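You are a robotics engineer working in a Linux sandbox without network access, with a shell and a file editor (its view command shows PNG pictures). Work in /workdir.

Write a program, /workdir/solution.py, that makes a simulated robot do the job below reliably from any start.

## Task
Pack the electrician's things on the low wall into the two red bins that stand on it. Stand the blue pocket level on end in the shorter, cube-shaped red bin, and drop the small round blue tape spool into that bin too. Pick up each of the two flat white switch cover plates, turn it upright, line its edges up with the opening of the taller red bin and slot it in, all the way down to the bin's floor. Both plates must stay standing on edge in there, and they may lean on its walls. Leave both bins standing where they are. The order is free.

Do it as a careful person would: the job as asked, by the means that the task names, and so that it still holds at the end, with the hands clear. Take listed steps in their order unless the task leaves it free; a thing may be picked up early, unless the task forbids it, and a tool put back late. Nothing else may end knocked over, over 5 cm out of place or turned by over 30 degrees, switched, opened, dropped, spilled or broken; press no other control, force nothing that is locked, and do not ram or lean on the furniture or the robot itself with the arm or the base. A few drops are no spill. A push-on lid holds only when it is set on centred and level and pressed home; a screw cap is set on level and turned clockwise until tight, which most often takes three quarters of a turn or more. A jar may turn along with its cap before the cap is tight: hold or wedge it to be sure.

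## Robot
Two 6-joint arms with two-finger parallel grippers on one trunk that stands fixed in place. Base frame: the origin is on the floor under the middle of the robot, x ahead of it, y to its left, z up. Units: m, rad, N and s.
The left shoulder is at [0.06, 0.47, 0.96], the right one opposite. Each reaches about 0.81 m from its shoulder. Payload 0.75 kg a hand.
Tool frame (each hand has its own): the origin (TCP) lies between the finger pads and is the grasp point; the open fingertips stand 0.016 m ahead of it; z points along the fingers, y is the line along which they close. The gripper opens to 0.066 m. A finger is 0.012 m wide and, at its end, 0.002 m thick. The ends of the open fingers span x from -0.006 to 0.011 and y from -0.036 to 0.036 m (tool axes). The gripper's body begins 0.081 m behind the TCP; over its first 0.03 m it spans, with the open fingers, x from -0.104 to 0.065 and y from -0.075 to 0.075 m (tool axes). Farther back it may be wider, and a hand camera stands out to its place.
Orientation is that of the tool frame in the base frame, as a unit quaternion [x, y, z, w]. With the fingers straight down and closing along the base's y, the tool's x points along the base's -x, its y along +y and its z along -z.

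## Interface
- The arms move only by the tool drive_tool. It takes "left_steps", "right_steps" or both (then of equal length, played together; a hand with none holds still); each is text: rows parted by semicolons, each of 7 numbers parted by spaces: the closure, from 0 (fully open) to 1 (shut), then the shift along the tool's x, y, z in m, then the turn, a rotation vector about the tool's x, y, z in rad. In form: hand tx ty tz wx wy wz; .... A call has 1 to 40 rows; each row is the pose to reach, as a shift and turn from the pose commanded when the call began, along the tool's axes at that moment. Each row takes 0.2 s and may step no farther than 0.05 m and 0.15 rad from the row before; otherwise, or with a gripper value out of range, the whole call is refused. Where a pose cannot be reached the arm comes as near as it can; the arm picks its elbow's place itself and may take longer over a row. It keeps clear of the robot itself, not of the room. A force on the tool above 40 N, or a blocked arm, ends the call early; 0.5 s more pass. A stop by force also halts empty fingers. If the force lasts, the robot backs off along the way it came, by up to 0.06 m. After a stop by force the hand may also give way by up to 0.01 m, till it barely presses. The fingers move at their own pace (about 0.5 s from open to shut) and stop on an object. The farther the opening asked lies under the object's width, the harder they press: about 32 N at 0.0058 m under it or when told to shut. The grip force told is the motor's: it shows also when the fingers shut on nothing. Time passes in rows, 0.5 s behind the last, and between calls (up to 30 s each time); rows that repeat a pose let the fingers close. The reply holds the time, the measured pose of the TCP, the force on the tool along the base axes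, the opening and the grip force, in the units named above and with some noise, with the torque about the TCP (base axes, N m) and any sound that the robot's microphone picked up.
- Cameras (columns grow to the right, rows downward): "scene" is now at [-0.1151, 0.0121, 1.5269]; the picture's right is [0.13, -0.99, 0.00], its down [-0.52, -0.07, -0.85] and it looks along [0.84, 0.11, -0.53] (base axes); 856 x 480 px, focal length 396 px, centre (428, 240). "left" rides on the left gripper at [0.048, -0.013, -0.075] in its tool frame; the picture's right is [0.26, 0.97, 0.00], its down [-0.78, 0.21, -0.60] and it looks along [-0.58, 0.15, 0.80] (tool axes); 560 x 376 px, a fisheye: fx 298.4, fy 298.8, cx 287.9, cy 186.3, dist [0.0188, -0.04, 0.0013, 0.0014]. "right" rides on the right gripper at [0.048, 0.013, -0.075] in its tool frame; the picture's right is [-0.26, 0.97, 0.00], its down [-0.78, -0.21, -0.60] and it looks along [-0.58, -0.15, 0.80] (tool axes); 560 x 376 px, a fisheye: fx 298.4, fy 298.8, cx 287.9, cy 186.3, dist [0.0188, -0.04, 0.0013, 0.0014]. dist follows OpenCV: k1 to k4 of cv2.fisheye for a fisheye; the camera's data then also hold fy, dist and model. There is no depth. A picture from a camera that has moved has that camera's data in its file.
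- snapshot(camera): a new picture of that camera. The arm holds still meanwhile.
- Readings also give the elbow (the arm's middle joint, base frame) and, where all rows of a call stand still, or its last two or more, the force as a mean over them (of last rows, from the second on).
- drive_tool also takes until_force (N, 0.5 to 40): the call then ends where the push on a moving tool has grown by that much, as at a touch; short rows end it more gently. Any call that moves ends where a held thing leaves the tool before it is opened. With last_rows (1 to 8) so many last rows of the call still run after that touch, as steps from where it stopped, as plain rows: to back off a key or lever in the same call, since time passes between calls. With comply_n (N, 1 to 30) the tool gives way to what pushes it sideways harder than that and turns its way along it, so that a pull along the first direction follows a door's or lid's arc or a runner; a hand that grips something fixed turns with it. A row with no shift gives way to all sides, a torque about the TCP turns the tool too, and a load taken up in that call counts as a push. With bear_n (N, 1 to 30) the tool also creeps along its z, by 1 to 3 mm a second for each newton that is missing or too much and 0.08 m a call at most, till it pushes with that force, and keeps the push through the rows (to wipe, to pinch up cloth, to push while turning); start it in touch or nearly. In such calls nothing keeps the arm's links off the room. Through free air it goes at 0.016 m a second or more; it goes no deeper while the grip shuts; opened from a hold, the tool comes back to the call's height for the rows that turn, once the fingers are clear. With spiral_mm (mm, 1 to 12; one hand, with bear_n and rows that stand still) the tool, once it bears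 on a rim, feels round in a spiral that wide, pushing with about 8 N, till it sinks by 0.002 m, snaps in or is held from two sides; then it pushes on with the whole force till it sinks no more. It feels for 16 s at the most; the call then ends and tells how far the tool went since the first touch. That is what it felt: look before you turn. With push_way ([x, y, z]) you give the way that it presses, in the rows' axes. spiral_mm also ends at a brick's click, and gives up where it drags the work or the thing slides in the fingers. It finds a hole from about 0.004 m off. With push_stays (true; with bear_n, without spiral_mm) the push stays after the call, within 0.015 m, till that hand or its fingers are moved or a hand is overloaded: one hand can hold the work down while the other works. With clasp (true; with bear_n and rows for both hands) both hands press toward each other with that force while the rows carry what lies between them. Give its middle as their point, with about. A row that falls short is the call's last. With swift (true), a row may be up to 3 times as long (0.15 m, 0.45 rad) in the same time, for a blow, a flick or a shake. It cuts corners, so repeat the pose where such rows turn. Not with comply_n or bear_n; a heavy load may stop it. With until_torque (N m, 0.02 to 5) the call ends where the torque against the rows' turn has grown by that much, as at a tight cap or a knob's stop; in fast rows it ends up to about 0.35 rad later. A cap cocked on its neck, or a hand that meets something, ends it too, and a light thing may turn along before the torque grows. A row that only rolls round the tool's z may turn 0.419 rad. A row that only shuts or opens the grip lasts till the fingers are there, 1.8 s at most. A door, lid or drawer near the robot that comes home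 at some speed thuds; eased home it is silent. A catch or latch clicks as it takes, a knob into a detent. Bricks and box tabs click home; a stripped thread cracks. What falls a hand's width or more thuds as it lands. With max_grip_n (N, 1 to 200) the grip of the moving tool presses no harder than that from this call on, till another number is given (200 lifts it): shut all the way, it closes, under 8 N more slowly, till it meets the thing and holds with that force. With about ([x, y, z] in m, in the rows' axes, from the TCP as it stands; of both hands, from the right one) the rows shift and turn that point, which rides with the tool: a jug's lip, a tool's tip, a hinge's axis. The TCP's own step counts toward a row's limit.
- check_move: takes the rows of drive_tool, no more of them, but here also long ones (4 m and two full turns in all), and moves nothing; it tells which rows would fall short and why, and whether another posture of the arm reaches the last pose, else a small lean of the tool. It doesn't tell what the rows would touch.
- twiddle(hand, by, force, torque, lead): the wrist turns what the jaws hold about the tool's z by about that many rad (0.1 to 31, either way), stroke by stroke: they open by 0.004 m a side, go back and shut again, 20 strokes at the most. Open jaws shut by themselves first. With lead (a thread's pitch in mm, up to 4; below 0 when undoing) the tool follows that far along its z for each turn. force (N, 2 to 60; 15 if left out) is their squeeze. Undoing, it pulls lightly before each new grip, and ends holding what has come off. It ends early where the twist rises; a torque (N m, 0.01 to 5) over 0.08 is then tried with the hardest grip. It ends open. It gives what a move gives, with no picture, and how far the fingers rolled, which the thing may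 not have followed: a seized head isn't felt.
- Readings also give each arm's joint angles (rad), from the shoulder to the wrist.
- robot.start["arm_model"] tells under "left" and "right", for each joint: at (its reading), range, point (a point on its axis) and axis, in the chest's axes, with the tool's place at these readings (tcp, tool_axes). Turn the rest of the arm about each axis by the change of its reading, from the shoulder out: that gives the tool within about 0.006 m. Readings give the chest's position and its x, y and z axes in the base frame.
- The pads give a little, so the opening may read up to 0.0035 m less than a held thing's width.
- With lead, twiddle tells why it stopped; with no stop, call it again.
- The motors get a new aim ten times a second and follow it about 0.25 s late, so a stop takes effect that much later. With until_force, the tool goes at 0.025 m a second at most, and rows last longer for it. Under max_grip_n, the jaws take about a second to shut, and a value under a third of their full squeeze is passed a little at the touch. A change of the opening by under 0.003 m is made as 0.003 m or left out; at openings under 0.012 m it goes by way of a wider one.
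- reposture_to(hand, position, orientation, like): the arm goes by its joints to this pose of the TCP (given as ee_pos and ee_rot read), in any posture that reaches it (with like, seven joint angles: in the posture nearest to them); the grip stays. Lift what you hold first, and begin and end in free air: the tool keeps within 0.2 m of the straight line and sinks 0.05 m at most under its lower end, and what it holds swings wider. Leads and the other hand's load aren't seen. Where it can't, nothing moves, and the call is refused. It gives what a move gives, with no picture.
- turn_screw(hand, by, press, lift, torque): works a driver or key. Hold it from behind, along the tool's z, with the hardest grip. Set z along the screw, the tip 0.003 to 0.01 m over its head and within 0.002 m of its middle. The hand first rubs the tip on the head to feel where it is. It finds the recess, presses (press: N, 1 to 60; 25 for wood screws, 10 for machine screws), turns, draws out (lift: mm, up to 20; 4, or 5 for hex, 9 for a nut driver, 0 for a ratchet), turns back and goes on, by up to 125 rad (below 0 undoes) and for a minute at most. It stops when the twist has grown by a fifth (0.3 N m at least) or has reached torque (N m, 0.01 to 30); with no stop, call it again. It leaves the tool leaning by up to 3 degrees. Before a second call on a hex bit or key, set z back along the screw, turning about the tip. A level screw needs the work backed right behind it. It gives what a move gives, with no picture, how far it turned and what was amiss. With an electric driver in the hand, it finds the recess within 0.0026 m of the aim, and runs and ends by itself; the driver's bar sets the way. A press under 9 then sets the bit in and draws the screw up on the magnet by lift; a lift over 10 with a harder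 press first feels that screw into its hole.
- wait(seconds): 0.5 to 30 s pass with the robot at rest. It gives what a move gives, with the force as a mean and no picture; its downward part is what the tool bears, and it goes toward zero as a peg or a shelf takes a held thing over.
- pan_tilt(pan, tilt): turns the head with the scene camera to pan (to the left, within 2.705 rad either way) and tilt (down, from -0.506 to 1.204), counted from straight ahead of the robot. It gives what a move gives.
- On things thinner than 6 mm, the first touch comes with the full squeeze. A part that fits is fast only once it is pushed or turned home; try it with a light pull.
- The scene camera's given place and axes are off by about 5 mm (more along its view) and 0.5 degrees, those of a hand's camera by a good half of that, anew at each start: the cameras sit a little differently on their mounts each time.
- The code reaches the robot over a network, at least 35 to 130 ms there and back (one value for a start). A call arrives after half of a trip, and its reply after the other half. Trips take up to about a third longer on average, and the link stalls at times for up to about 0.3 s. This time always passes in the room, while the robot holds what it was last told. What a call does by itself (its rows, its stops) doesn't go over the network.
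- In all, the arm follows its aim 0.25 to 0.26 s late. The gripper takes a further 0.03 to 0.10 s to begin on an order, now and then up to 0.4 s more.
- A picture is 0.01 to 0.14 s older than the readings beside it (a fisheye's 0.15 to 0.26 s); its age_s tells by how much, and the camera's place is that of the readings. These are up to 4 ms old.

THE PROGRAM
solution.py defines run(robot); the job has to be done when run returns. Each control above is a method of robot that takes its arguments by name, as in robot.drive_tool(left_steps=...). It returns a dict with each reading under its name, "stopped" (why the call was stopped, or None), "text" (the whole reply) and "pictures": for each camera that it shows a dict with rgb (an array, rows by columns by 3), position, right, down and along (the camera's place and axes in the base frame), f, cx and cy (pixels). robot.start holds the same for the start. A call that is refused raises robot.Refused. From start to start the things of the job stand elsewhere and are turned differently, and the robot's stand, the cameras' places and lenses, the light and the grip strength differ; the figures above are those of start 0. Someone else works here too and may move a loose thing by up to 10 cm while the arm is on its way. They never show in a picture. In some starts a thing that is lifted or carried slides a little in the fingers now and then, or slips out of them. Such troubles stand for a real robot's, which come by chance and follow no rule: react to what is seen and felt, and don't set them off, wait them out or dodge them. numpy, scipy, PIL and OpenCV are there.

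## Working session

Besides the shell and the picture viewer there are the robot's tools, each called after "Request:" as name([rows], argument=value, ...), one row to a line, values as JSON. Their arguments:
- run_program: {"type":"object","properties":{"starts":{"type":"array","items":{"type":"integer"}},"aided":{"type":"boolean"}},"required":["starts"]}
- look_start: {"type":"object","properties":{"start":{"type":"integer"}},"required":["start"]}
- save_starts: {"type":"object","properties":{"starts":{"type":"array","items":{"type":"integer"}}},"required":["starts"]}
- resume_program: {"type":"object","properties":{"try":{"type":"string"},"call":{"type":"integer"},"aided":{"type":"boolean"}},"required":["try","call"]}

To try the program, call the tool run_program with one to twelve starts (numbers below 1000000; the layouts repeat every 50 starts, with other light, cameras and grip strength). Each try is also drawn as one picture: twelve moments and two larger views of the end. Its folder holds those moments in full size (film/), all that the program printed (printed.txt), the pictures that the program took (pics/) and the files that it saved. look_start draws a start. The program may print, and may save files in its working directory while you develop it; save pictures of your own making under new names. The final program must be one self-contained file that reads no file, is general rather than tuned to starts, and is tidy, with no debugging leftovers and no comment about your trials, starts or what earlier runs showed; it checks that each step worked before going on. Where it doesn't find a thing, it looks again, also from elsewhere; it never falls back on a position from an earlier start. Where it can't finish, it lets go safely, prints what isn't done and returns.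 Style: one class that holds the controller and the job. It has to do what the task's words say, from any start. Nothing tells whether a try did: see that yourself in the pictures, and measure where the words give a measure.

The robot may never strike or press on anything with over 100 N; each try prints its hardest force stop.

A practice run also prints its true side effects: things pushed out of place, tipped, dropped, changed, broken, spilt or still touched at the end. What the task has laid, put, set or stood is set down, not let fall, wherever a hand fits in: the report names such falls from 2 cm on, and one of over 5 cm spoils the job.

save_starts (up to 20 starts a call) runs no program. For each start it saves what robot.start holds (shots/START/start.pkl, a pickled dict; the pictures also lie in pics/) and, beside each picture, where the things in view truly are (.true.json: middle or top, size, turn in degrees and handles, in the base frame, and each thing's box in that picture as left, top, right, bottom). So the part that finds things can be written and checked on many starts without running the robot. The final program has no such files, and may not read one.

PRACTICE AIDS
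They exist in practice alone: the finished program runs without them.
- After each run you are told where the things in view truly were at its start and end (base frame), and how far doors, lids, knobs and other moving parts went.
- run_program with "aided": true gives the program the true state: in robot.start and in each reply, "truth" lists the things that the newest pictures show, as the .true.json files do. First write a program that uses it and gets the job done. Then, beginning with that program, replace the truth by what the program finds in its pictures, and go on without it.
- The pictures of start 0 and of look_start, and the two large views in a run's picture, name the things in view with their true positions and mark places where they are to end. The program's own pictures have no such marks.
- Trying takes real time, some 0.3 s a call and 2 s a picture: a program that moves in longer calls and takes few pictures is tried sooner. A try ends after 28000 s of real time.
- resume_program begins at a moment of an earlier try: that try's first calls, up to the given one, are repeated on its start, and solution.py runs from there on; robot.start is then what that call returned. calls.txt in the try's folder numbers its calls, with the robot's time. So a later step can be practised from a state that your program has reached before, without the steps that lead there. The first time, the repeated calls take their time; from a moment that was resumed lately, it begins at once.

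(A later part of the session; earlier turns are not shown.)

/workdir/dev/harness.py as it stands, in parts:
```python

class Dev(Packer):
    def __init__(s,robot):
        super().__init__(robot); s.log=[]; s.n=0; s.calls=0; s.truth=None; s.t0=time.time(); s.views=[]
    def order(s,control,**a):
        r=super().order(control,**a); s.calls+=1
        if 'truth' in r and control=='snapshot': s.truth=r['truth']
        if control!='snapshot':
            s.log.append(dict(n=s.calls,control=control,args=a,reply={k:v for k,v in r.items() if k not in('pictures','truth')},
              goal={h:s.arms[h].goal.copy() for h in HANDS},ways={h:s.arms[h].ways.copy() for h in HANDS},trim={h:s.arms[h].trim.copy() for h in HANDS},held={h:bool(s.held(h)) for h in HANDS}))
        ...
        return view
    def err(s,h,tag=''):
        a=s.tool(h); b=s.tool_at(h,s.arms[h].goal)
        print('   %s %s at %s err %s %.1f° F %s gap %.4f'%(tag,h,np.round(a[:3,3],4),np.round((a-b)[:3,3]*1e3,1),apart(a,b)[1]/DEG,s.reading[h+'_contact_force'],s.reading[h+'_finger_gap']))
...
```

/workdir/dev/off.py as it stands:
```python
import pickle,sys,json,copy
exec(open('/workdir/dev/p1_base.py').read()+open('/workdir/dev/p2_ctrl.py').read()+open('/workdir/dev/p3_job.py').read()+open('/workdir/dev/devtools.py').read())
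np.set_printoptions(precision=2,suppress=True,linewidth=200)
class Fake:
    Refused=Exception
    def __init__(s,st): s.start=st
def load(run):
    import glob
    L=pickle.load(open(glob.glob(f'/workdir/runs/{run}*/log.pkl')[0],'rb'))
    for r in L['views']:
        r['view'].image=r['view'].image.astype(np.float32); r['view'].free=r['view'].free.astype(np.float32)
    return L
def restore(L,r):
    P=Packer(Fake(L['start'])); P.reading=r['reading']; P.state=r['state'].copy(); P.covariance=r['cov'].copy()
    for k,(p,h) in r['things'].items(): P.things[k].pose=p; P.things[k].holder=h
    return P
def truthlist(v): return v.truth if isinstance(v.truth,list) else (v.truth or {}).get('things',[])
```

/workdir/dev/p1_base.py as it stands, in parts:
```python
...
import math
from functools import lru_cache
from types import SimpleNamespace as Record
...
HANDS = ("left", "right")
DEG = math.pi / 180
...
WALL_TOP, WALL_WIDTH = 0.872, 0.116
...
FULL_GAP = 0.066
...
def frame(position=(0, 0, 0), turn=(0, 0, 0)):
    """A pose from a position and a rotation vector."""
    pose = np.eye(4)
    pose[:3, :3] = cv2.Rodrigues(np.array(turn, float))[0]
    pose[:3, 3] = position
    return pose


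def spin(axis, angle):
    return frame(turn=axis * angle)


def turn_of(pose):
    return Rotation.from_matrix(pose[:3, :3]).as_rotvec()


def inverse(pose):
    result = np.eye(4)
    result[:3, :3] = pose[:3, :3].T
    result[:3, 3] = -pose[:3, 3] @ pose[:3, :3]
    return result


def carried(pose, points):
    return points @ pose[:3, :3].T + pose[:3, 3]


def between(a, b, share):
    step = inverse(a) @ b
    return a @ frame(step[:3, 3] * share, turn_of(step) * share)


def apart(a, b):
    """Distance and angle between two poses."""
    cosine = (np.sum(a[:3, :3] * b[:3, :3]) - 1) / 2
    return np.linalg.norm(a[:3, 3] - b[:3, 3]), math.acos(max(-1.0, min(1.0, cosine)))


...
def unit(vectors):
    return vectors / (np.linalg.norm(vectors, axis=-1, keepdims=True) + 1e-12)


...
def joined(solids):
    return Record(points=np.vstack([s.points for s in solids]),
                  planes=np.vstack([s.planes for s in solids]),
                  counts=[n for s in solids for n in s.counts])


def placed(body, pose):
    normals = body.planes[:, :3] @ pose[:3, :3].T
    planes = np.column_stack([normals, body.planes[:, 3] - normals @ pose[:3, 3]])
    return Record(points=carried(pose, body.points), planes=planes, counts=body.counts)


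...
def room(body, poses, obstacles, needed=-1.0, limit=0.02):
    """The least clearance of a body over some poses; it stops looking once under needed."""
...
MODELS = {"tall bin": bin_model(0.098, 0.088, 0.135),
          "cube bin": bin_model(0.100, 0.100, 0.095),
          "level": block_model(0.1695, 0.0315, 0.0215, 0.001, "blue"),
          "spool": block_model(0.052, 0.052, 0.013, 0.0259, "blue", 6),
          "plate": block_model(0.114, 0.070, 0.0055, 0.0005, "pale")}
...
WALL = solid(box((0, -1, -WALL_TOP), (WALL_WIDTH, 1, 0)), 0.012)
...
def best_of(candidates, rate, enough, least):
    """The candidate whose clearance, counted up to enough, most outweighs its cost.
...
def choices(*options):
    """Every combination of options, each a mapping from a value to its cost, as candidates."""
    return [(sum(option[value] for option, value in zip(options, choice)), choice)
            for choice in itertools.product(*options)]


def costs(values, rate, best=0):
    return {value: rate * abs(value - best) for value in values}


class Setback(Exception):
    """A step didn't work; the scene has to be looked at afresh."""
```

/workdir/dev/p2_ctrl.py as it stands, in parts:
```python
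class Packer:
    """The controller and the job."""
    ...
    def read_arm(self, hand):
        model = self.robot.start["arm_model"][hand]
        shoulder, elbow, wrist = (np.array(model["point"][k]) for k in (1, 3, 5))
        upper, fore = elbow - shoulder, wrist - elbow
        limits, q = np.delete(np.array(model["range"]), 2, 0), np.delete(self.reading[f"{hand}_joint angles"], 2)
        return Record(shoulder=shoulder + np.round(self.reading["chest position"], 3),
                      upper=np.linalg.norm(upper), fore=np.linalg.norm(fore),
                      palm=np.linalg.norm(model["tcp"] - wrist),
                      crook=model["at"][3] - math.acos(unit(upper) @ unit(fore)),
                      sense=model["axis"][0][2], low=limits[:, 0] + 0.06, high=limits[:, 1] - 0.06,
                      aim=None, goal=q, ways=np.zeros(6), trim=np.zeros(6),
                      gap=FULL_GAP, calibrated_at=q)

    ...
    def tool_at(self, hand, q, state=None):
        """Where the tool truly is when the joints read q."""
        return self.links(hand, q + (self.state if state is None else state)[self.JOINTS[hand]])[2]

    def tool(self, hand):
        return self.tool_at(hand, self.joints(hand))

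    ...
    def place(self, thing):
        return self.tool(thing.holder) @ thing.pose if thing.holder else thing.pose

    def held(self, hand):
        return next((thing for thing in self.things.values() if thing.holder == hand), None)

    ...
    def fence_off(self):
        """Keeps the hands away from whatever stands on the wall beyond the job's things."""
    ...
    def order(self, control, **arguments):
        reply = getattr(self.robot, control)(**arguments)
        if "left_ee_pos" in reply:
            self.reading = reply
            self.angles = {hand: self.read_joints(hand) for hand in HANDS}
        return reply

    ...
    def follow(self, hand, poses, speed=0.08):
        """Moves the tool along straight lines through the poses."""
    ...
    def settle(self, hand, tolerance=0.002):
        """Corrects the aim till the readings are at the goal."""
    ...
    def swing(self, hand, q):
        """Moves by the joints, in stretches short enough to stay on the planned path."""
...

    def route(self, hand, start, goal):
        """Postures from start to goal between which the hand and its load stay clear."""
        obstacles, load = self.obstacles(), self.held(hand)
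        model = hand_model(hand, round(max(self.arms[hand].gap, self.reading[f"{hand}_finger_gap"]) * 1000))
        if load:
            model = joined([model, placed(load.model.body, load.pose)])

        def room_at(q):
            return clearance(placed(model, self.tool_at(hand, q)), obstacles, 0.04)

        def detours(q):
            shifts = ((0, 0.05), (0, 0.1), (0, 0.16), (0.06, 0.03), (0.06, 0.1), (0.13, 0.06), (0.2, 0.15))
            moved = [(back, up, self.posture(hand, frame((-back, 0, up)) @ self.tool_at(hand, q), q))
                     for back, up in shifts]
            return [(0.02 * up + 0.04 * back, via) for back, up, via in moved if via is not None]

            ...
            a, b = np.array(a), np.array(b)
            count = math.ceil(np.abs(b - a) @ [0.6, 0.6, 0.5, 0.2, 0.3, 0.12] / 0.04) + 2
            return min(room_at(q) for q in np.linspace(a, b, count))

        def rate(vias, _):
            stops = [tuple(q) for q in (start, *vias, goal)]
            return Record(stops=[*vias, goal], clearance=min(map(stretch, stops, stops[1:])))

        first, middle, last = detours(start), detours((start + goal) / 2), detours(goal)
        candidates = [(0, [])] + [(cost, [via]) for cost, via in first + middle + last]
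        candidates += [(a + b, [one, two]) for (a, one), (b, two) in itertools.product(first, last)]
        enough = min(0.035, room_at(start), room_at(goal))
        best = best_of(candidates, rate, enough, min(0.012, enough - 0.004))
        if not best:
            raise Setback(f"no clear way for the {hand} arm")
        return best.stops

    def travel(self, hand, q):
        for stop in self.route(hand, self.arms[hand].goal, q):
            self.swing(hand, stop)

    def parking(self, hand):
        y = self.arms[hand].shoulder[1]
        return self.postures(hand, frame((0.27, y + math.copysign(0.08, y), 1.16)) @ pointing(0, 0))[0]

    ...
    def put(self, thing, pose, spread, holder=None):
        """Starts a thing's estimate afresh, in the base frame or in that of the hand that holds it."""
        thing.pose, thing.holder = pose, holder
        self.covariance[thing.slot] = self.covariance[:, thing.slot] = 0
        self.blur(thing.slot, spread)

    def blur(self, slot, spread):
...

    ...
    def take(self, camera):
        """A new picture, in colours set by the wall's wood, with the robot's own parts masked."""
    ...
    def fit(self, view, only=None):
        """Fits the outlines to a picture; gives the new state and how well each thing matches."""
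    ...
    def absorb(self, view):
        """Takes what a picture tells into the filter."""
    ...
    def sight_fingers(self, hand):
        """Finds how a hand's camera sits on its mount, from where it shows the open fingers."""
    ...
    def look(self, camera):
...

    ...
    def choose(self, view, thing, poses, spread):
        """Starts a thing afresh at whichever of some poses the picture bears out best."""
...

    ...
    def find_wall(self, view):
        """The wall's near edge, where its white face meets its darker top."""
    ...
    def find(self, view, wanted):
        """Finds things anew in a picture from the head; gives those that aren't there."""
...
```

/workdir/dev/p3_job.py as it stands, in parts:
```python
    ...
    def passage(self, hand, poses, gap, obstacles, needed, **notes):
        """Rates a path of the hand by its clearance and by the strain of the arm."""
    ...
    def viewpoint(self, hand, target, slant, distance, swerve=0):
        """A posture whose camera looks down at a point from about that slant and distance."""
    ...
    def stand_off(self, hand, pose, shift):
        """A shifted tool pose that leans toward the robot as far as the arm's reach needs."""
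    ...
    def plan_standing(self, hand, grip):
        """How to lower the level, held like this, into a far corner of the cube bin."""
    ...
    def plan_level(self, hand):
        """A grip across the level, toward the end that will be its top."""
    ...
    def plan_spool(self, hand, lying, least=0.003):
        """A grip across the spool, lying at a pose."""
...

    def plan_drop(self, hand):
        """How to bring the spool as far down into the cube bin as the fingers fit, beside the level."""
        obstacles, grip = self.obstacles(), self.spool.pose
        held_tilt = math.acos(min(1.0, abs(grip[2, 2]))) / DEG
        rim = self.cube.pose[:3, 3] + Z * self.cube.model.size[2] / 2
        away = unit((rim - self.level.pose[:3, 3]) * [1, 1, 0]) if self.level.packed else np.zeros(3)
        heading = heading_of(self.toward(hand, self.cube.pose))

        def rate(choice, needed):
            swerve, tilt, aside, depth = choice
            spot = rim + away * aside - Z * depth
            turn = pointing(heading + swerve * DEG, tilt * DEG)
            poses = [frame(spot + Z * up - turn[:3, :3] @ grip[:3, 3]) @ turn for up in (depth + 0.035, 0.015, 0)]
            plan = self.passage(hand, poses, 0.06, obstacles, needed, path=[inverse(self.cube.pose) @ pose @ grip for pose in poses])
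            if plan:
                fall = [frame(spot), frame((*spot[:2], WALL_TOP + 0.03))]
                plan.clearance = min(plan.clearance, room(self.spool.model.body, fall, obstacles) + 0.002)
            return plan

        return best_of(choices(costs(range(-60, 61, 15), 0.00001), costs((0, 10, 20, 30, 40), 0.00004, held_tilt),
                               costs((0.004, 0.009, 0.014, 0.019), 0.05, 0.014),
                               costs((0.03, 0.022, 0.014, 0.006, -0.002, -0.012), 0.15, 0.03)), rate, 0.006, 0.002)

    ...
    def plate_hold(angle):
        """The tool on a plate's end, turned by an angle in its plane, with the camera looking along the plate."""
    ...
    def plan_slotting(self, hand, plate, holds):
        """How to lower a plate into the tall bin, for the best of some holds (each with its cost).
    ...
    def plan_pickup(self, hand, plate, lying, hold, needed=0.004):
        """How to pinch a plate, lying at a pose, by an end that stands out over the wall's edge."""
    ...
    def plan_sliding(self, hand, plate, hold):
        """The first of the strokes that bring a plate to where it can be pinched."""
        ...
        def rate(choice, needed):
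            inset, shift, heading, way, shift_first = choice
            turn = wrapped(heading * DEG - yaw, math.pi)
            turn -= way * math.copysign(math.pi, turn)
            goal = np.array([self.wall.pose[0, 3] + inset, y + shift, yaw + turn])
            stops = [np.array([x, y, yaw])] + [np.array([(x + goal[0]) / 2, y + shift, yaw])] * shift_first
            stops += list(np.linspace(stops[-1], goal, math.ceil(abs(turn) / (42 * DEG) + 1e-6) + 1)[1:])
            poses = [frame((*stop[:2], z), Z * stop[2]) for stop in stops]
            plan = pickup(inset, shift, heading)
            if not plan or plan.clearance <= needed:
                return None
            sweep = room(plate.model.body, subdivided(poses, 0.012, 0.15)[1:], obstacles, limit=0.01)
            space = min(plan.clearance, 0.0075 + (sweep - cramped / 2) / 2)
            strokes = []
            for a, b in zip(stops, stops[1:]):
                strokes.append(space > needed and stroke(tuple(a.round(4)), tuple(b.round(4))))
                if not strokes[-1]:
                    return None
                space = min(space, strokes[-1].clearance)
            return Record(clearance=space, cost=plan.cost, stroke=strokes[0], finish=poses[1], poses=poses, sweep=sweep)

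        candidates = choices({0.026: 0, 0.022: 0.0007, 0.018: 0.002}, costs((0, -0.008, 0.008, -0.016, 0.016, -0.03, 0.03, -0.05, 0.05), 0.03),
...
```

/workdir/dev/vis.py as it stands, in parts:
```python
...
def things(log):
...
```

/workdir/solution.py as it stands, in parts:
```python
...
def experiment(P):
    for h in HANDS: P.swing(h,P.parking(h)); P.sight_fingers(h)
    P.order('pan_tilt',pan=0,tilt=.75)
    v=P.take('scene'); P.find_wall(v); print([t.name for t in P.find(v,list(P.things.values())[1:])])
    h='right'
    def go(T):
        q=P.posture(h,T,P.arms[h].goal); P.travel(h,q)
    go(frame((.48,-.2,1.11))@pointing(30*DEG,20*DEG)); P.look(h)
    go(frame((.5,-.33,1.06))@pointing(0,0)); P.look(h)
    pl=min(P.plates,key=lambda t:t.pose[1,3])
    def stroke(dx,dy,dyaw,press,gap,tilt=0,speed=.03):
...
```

```bash
cd /workdir/dev
cat > build.sh <<'E'
#!/bin/bash
cd /workdir/dev
if [ "$1" = final ]; then cat p1_base.py p2_ctrl.py p3_job.py p4_exec.py p5_run.py > ../solution.py
else cat p1_base.py p2_ctrl.py p3_job.py p4_exec.py devtools.py harness.py $1 > ../solution.py; fi
python3 -m py_compile ../solution.py && wc -l ../solution.py
E
sed -i "s#open('/workdir/dev/p3_job.py').read()+#open('/workdir/dev/p3_job.py').read()+open('/workdir/dev/p4_exec.py').read()+#" off.py
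cat > p5_run.py <<'E'


def run(robot):
    Packer(robot).work()
E
python3 - <<'E'
s=open('p2_ctrl.py').read()
old=s[s.index("        first, middle, last = detours(start)"):s.index("        enough = min(0.035, room_at(start)")]
new='''        first, middle, last = detours(start), detours((start + goal) / 2), detours(goal)
        candidates = [(0, [])] + [(cost, [via]) for cost, via in first + middle + last]
        candidates += [(a + b, [one, two]) for (a, one), (b, two) in itertools.product(first, last)]
        if load:
            candidates = [(cost + 0.012, vias) for cost, vias in candidates] + self.hops(hand, start, goal, load.pose[:3, 3])
'''
s=s.replace(old,new)
s=s.replace('''    def route(self, hand, start, goal):''','''    def hops(self, hand, start, goal, point):
        """Ways from start to goal that keep a point of the tool, as seen from above, on the line between."""
        arm = self.arms[hand]

        def spot(q):
            return carried(self.tool_at(hand, q), point)

        def bent(q, target):
            for _ in range(5):
                slope = np.array([spot(q + 1e-4 * way) - spot(q) for way in np.eye(6)[:3]]).T * 1e4
                q = q + np.r_[np.clip(np.linalg.pinv(slope, rcond=0.05) @ (target - spot(q)), -0.3, 0.3), 0, 0, 0]
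                q = np.clip(q, np.maximum(arm.low, [-9, -9, arm.crook + 0.3, -9, -9, -9]), arm.high)
            return q

        a, b, found = spot(start), spot(goal), []
        shares = np.linspace(0, 1, math.ceil(np.abs(goal - start).max() / 0.6) + 2)[1:-1]
        for up, delay in itertools.product((0, 0.03, 0.06, 0.1), (1, 2.5)):
            targets = [a + (b - a) * [s, s ** delay, s ** (1 / delay)] + Z * up * math.sin(math.pi * s) ** 0.5 for s in shares]
            found.append((0.05 * up, [bent(start + (goal - start) * s, target) for s, target in zip(shares, targets)]))
        return found

    def route(self, hand, start, goal):''')
s=s.replace("gap=FULL_GAP, calibrated_at=q)","gap=FULL_GAP, calibrated_at=q, way_out=[], calibrated=False)")
open('p2_ctrl.py','w').write(s)
E
cat > p4_exec.py <<'E'

    # ------------------------------------------------------------ keeping track of things

    def park(self, hand):
        if np.abs(self.parking(hand) - self.arms[hand].goal).max() > 0.2:
            self.travel(hand, self.parking(hand))

    def loose(self):
        return [thing for thing in self.things.values() if thing.model and not thing.holder and not thing.packed]

    def survey(self):
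        """Finds, with the head's camera, the things that aren't where they were thought to be."""
        missing = self.loose()
        for pan, tilt in ((0, 0.75), (0.35, 0.85), (-0.35, 0.85)):
            self.order("pan_tilt", pan=pan, tilt=tilt)
            view = self.take("scene")
            if self.wall.pose is None:
                self.find_wall(view)
            report = self.fit(view).report
            missing = self.find(view, [thing for thing in missing if thing.pose is None
                                       or report[thing.name].shown > 12 and report[thing.name].match < 0.55])
            if not missing:
                break
        self.fence_off()

    def play(self, thing):
        """How far a thing may have shifted and turned unnoticed: in the fingers, or on the wall."""
        if thing.holder:
            return [0.005, 0.0007, 0.005, 1 * DEG, 6 * DEG, 1 * DEG]
        return [0.007, 0.007, 0, 0, 0, 5 * DEG]

    def confirm(self, camera, *things):
        """Looks, and makes sure that the things are about where they are thought to be."""
        view = self.take(camera)
        report = self.fit(view).report
        for thing in things:
            seen = report[thing.name]
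            if seen.shown > 12 and seen.match < 0.7:
                if self.choose(view, thing, [thing.pose], self.play(thing)) < 0.45 and not thing.holder:
                    thing.pose = None
                    raise Setback(f"the {thing.name} isn't where it was")
        self.absorb(view)

    def calibrate(self, hand, *things):
        """Looks at things from two sides, which tells how far the arm is off its readings."""
        if self.arms[hand].calibrated:
            return
        middle = np.mean([thing.pose[:3, 3] for thing in things], axis=0)
        self.travel(hand, self.viewpoint(hand, middle, 30, 0.28, -10))
        self.look(hand)
        self.travel(hand, self.viewpoint(hand, middle, 5, 0.24, 15))
        view = self.take(hand)
        if any(thing is self.tall for thing in things):
            self.choose(view, self.tall, [self.tall.pose, self.tall.pose @ spin(Z, math.pi / 2)], self.play(self.tall))
        self.absorb(view)
        self.arms[hand].calibrated = True

    def take_turn(self, hand):
        """Gets the other arm out of the way."""
        self.park(HANDS[hand == "left"])

    # ------------------------------------------------------------ picking up and setting down

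    def arrive(self, hand, make_plan, *things):
        """Goes to the start of a plan, and plans again till a look from there bears the plan out."""
        for _ in range(4):
            plan = make_plan()
            if not plan:
                raise Setback(f"the {hand} hand finds no way to reach the {things[0].name}")
            before = [thing.pose for thing in things]
            if not self.held(hand) and self.arms[hand].gap != plan.gap:
                self.set_gap(hand, plan.gap)
            self.travel(hand, plan.q)
            self.confirm(hand, *things)
            changes = np.array([apart(pose, thing.pose) for pose, thing in zip(before, things)])
            if np.all(changes < (0.005, 4 * DEG)):
                plan.relative = [inverse(before[0]) @ pose for pose in plan.poses]
                return plan
        raise Setback(f"the {things[0].name} doesn't stay put")

    def back_out(self, hand):
        way_out, self.arms[hand].way_out = self.arms[hand].way_out, []
        if way_out:
            self.follow(hand, way_out)

    def pick(self, hand, thing, make_plan, width):
        """Takes hold of a thing by a plan, looking on the way in, and lifts it."""
        plan = self.arrive(hand, make_plan, thing)
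        *approach, grasp = plan.relative
        self.arms[hand].way_out = plan.poses[-2::-1]
        self.follow(hand, [thing.pose @ pose for pose in (*approach, between(approach[-1], grasp, 0.55))])
        self.confirm(hand, thing)
        for _ in range(3):
            self.follow(hand, [thing.pose @ grasp], 0.04)
            self.settle(hand, 0.003)
            self.confirm(hand, thing)
            if apart(self.tool(hand), thing.pose @ grasp)[0] < 0.004:
                break
        self.set_gap(hand, 0)
        if not -0.005 < self.reading[f"{hand}_finger_gap"] - width < 0.003 or self.reading[f"{hand}_finger_gap"] < 0.0015:
            self.set_gap(hand, plan.gap)
            raise Setback(f"the fingers didn't close on the {thing.name}")
        self.put(thing, self.seated(thing, inverse(self.tool(hand)) @ thing.pose @ plan.end),
                 [0.002, 0.0005, 0.002, 1 * DEG, 3 * DEG, 1 * DEG], hand)
        self.arms[hand].way_out = []
        self.follow(hand, [self.stand_off(hand, self.tool(hand), Z * 0.035)], 0.05)
        self.confirm(hand, thing)

    def seated(self, thing, pose):
        """A thing's pose in the hand once the fingers have squared it and centred it."""
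        faces = pose[:3, 2 if thing.model is MODELS["plate"] else 1]
        if thing is self.spool:
            faces = unit(Y - pose[1, 2] * pose[:3, 2])
        squared = frame(turn=np.cross(faces * np.sign(faces[1]), Y)) @ pose
        return frame(-Y * squared[1, 3]) @ squared

    def lower(self, hand, target, path, looks):
        """Takes the load along a path given in a target's frame, looking before some of its stops."""
        load, arm = self.held(hand), self.arms[hand]
        for k, stop in enumerate(path):
            if k in looks:
                self.blur(load.slot, np.multiply(self.play(load), 0.2))
                self.confirm(hand, target, load)
            here = self.tool_at(hand, arm.goal)
            self.follow(hand, [target.pose @ stop @ inverse(load.pose)], 0.05)
            arm.way_out.insert(0, here)

    def release(self, hand, gap):
        """Opens the fingers; the load is then a thing of the room again."""
        load = self.held(hand)
        pose = self.place(load)
        self.set_gap(hand, gap)
        self.put(load, pose, [0.003] * 3 + [2 * DEG] * 3)
        return load

    # ------------------------------------------------------------ the level and the spool

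    def pack_level(self):
        hand, level, cube = "left", self.level, self.cube
        self.take_turn(hand)
        self.calibrate(hand, level, cube)
        if not level.holder:
            self.pick(hand, level, lambda: self.plan_level(hand), level.model.size[1])
        plan = self.arrive(hand, lambda: self.plan_standing(hand, level.pose), cube, level)
        self.confirm("scene", level)
        self.lower(hand, cube, plan.path, (2, 3))
        self.release(hand, plan.gap).packed = True
        self.arms[hand].way_out = [self.tool(hand) @ frame(-Z * 0.06)]
        self.back_out(hand)
        self.look(hand)

    def relay_spool(self):
        """The right hand moves the spool to where the left one reaches it."""
        hand, spool = "right", self.spool
        self.take_turn(hand)
        self.calibrate(hand, self.tall, self.plates[0] if self.plates[0].pose is not None else spool)
        if not spool.holder:
            self.pick(hand, spool, lambda: self.plan_spool(hand, spool.pose), spool.model.size[0])
        plan = self.arrive(hand, lambda: self.plan_relay(hand), spool)
        self.lower(hand, self.wall, plan.path, ())
        self.release(hand, FULL_GAP)
        self.put(spool, frame((*spool.pose[:2, 3], WALL_TOP + spool.model.size[2] / 2)), self.play(spool))
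        self.back_out(hand)
        self.confirm(hand, spool)

    def pack_spool(self):
        hand, spool, cube = "left", self.spool, self.cube
        if spool.holder == "right" or not spool.holder and not self.plan_spool(hand, spool.pose):
            self.relay_spool()
        self.take_turn(hand)
        self.calibrate(hand, cube)
        if not spool.holder:
            self.pick(hand, spool, lambda: self.plan_spool(hand, spool.pose), spool.model.size[0])
        plan = self.arrive(hand, lambda: self.plan_drop(hand), cube, spool)
        self.lower(hand, cube, plan.path, (2,))
        self.release(hand, plan.gap).packed = True
        spool.pose = None
        self.back_out(hand)
        self.look(hand)

    # ------------------------------------------------------------ the plates

    def stroke(self, hand, plate, hold):
        """Slides a plate under two fingertips, one stroke of the way to where it can be pinched."""
        plan = self.arrive(hand, lambda: self.plan_sliding(hand, plate, hold), plate)
        self.arms[hand].way_out = plan.poses[:1]
        self.follow(hand, [frame(Z * 0.008) @ plate.pose @ plan.hold])
        self.confirm(hand, plate)
        self.follow(hand, [frame(-Z * 0.004) @ plate.pose @ plan.hold], 0.025)
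        self.confirm(hand, plate)
        start, grip = plate.pose, inverse(plate.pose) @ self.tool(hand)
        grip = frame((*grip[:2, 3], plan.hold[2, 3] - 0.004)) @ frame(turn=turn_of(grip))
        self.arms[hand].way_out = [self.stand_off(hand, plan.finish @ grip, Z * 0.044)]
        self.follow(hand, [between(start, plan.finish, share) @ grip for share in np.linspace(0, 1, 6)[1:]], 0.05)
        self.back_out(hand)
        view = self.take(hand)
        guesses = [frame(plan.finish[:3, 3], turn_of(between(start, plan.finish, share))) for share in (1, 0.8, 0.55)]
        if self.choose(view, plate, guesses + [start], self.play(plate)) < 0.45:
            plate.pose = None
            raise Setback(f"the {plate.name} didn't slide as planned")
        self.absorb(view)

    def fetch_plate(self, hand, plate):
        """Slides a plate's end out over the wall's edge and pinches it there."""
        slotting = self.plan_slotting(hand, plate, [(angle * 0.00002, self.plate_hold(angle)) for angle in range(0, 76, 15)])
        if not slotting:
            raise Setback(f"no way found to slot the {plate.name} in")
        for _ in range(8):
            if self.plan_pickup(hand, plate, plate.pose, slotting.hold):
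                return self.pick(hand, plate, lambda: self.plan_pickup(hand, plate, plate.pose, slotting.hold, 0.002),
                                 plate.model.size[2])
            self.stroke(hand, plate, slotting.hold)
        raise Setback(f"the {plate.name} doesn't get to the wall's edge")

    def pack_plate(self, plate):
        hand, tall = "right", self.tall
        self.take_turn(hand)
        self.calibrate(hand, tall, plate)
        if not plate.holder:
            self.fetch_plate(hand, plate)
        plan = self.arrive(hand, lambda: self.plan_slotting(hand, plate, [(0, inverse(plate.pose))]), tall, plate)
        self.confirm("scene", plate)
        self.lower(hand, tall, plan.path, (2, 4))
        self.release(hand, plan.gap).packed = True
        self.arms[hand].way_out = [self.stand_off(hand, self.tool(hand), Z * 0.05)]
        self.back_out(hand)
        self.look(hand)
        self.set_gap(hand, FULL_GAP)
        self.travel(hand, self.viewpoint(hand, tall.pose[:3, 3] + Z * 0.04, 0, 0.17))
        self.look(hand)

    # ------------------------------------------------------------ the job

    def prepare(self):
        for hand in HANDS:
            self.swing(hand, self.parking(hand))
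            self.sight_fingers(hand)
        self.survey()

    def recover(self):
        """Gets the hands out of tight places and finds out where the things are."""
        for hand in HANDS:
            load = self.held(hand)
            if load and self.reading[f"{hand}_finger_gap"] < 0.0015:
                load.pose = load.holder = None
            self.back_out(hand)
            if not self.held(hand):
                self.park(hand)
        self.survey()

    def work(self):
        self.prepare()
        plates = sorted(self.plates, key=lambda plate: -plate.pose[1, 3])
        steps = [(self.level, self.pack_level), (self.spool, self.pack_spool),
                 *[(plate, partial(self.pack_plate, plate)) for plate in plates]]
        for thing, step in steps:
            for _ in range(3):
                try:
                    if not thing.packed and thing.pose is not None:
                        step()
                    break
                except Setback as setback:
                    print(f"Setback: {setback}")
                    self.recover()
        for hand in HANDS:
            self.park(hand)
E
python3 - <<'E'
s=open('/workdir/dev/p1_base.py').read()
s=s.replace("from functools import lru_cache","from functools import lru_cache, partial")
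open('/workdir/dev/p1_base.py','w').write(s)
s=open('/workdir/dev/p3_job.py').read()
s=s.replace('''            return Record(clearance=space, cost=plan.cost, stroke=strokes[0], finish=poses[1], poses=poses, sweep=sweep)
''','''            return Record(**{**vars(strokes[0]), "clearance": space, "cost": plan.cost}, finish=poses[1])
''')
s=s.replace('''    def plan_drop(self, hand):''','''    def plan_relay(self, hand):
        """How to set the spool down where the other hand can take it."""
        wall, grip = placed(WALL, frame(-Z * 0.009) @ self.wall.pose), self.spool.pose
        obstacles, now = joined([self.obstacles(wall=False), wall]), self.place(self.spool)
        level = frame(turn=np.cross(now[:3, 2], Z)) @ frame(turn=turn_of(now))

        def rate(choice, needed):
            inset, along, swerve = choice
            lying = frame((self.wall.pose[0, 3] + inset, along, WALL_TOP + self.spool.model.size[2] / 2), Z * swerve * DEG) @ level
            poses = [self.stand_off(hand, lying @ inverse(grip), Z * 0.04), lying @ inverse(grip)]
            plan = self.passage(hand, poses, FULL_GAP, obstacles, needed, path=[inverse(self.wall.pose) @ pose @ grip for pose in poses])
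            pickup = plan and self.plan_spool(HANDS[hand == "left"], frame(lying[:3, 3]), needed)
            if pickup:
                plan.clearance = min(plan.clearance, pickup.clearance, room(self.spool.model.body, [lying], obstacles))
                plan.cost += pickup.cost
                return plan
            return None

        return best_of(choices(costs((0.04, 0.055), 0.05, 0.055), costs(np.arange(-0.04, 0.13, 0.02), 0.01, 0.06),
                               costs(range(-45, 46, 15), 0.00002)), rate, 0.008, 0.003)

    def plan_drop(self, hand):''')
open('/workdir/dev/p3_job.py','w').write(s)
s=open('/workdir/dev/harness.py').read()
s=s.replace("    def err(s,h,tag=''):","""    def follow(s,h,poses,speed=.08):
        super().follow(h,poses,speed)
        if VERBOSE: s.err(h,'c%d'%s.calls)
    def set_gap(s,h,g):
        super().set_gap(h,g); print('   c%d gap %.3f -> %.4f'%(s.calls,g,s.reading[h+'_finger_gap']))
    def arrive(s,h,mk,*th):
        def m():
            t=time.time(); p=mk(); print('  PLAN',th[0].name,'%.1fs'%(time.time()-t),p and ('cl %.4f'%p.clearance,np.round(p.q,2),getattr(p,'choice',''))); return p
        return super().arrive(h,m,*th)
    def err(s,h,tag=''):""")
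s=s.replace("class Dev(Packer):","VERBOSE=True\nclass Dev(Packer):")
open('/workdir/dev/harness.py','w').write(s)
E
cat > x4.py <<'E'
def experiment(P): P.work()
E
./build.sh x4.py
```

```text
1579 ../solution.py
```

Request:
run_program(starts=[2], aided=true)

```text
start 2: the program ran to its end; ended at 339 s after 295 calls; force stops 0; side effects: none; picture: runs/012_start2/film.png
truly, at the start (base frame, m): pocket level middle [0.589, 0.236, 0.883], turned -106.0 degrees; thread tape spool middle [0.569, 0.048, 0.878], turned 177.0 degrees; switch cover plate middle [0.55, -0.33, 0.875], turned -90.0 degrees; switch cover plate middle [0.56, -0.447, 0.875], turned -90.0 degrees; tall parts bin middle [0.561, -0.18, 0.939], turned -25.0 degrees; parts bin middle [0.57, 0.42, 0.919], turned -90.0 degrees
truly, at the end (base frame, m): pocket level middle [0.594, 0.402, 0.961], turned -25.0 degrees; thread tape spool middle [0.572, 0.05, 0.878], turned 176.0 degrees; switch cover plate middle [0.554, -0.177, 0.924], turned -117.0 degrees; bottle cap middle [0.575, -0.69, 1.162], turned -90.0 degrees; steel water bottle middle [0.575, -0.69, 0.997], turned -90.0 degrees; sealed wire nut pack middle [0.564, -0.576, 0.906], turned -100.0 degrees; shed door key middle [0.531, 0.619, 0.873], turned to -0.0 degrees (shut -22.0, open 22.0); key bunch middle [0.57, 0.557, 0.879], turned -90.0 degrees; parts bin middle [0.571, 0.42, 0.919], turned -90.0 degrees; side door key middle [0.57, 0.639, 0.873], turned to 0.0 degrees (shut -22.0, open 22.0)
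truly, parts that move: shed door key turns from -22 (shut) to 22 (open) degrees: -0 at the start, -0 to -0 on the way, -0 at the end; side door key turns from -22 (shut) to 22 (open) degrees: 0 at the start, 0 to 0 on the way, 0 at the end; front door key turns from -22 (shut) to 22 (open) degrees: 0 at the start, 0 to 0 on the way, 0 at the end
119 (-1,-2,-0,0°);
  PLAN first plate 0.0s ('cl 0.0046', array([ 0.75,  0.61,  1.98, -1.47,  1.6 ,  1.03]), '')
   c250 gap 0.036 -> 0.0360
 v64 c256 right sur 3 wall 0.99/4; firs 0.94/57 (-0,-2,-0,0°);
   c257 right at [ 0.479  -0.3793  0.8761] err [-0.5  0.4  0.4] 0.4° F [-2.0, 0.6, 4.7] gap 0.0360
 v65 c259 right sur 1 firs 0.73/130 (0,-2,-0,0°);
   c260 right at [ 0.4924 -0.395   0.8759] err [-0.5  0.3  0.2] 0.4° F [-9.0, -4.6, 7.1] gap 0.0360
 v66 c262 right sur 0 firs 0.65/150 (0,-5,-0,-2°);
   c263 gap 0.000 -> 0.0043
   c264 right at [ 0.4932 -0.3954  0.9089] err [-0.3 -0.9 -2.1] 0.4° F [9.1, 6.8, -11.2] gap 0.0043
 v67 c266 right sur 1 wall 0.98/14; firs 0.89/47 (1,-6,-0,-3°);
  PLAN tall bin 0.4s ('cl 0.0045', array([ 0.52,  0.31,  0.95, -0.08,  1.44, -2.14]), (0, 180, 0, -1, 0.012, 4, 0.025, 16))
 v68 c272 right sur 6 tall 0.95/89 (1,-1,0,1°); firs 0.71/47 (5,-3,-1,-9°); seco 0.00/24 (3,1,3,-9°);
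 v69 c274 scene sur 2 wall 0.98/42; tall 0.86/62 (1,-1,0,1°); cube 0.86/49 (1,1,1,0°); leve 0.86/28 (3,2,-1,89°); spoo 0.65/24 (2,-0,1,0°); firs 0.92/24 (4,-3,-0,-9°); seco 0.62/9 (3,1,3,-5°);
   c275 right at [ 0.5218 -0.224   1.1409] err [-0.5  1.3  1.5] 0.4° F [16.1, 10.7, 7.3] gap 0.0043
   c276 right at [ 0.5301 -0.2205  1.115 ] err [ 0.9 -0.4  1.2] 0.3° F [-19.1, -10.7, -12.7] gap 0.0043
 v70 c278 right sur 6 tall 0.97/93 (1,-1,0,1°); firs 0.98/43 (2,-2,-0,-2°); seco 0.00/22 (3,1,3,-5°);
   c279 right at [ 0.5396 -0.2141  1.0903] err [-0.4 -1.   0.2] 0.2° F [-20.5, -12.4, -11.1] gap 0.0043
   c280 right at [ 0.547  -0.2085  1.0658] err [-0.3 -0.8  0.5] 0.2° F [-22.0, -13.7, -11.5] gap 0.0043
 v71 c282 right sur 0 tall 0.99/68 (1,-1,0,1°); firs 0.99/41 (4,-0,-1,-4°); seco 0.18/13 (3,1,3,-5°);
   c283 right at [ 0.5523 -0.2053  1.0425] err [ 0.7 -1.2  1. ] 0.3° F [-13.7, -9.5, -5.2] gap 0.0043
   c284 right at [ 0.5536 -0.2022  1.0173] err [-0.2 -0.5 -0.1] 0.3° F [6.1, 3.4, 6.6] gap 0.0043
   c285 gap 0.013 -> 0.0134
   c286 right at [ 0.553  -0.2035  1.0673] err [-0.4 -1.6  0.3] 0.3° F [27.3, 15.3, 11.9] gap 0.0134
 v72 c288 right sur 2 tall 0.53/74 (3,-3,0,2°); firs 0.00/32 (1,-21,34,-2°); seco 0.00/21 (6,-7,12,-8°);
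   c289 gap 0.066 -> 0.0658
 v73 c292 right sur 8 tall 0.87/139 (3,-2,0,1°); cube 0.79/20 (1,1,1,1°); spoo 0.90/21 (2,-0,1,0°); firs 0.00/84 (1,-21,34,-2°); seco 0.00/74 (6,-7,12,-8°);
calls 294 pictures 73 real 324 s sim 338.8 offsets [-0.9  0.3 -0.5  2.4  0.8 -2.1  0.8  0.  -0.2 -2.8 -0.6 -0.6]
```

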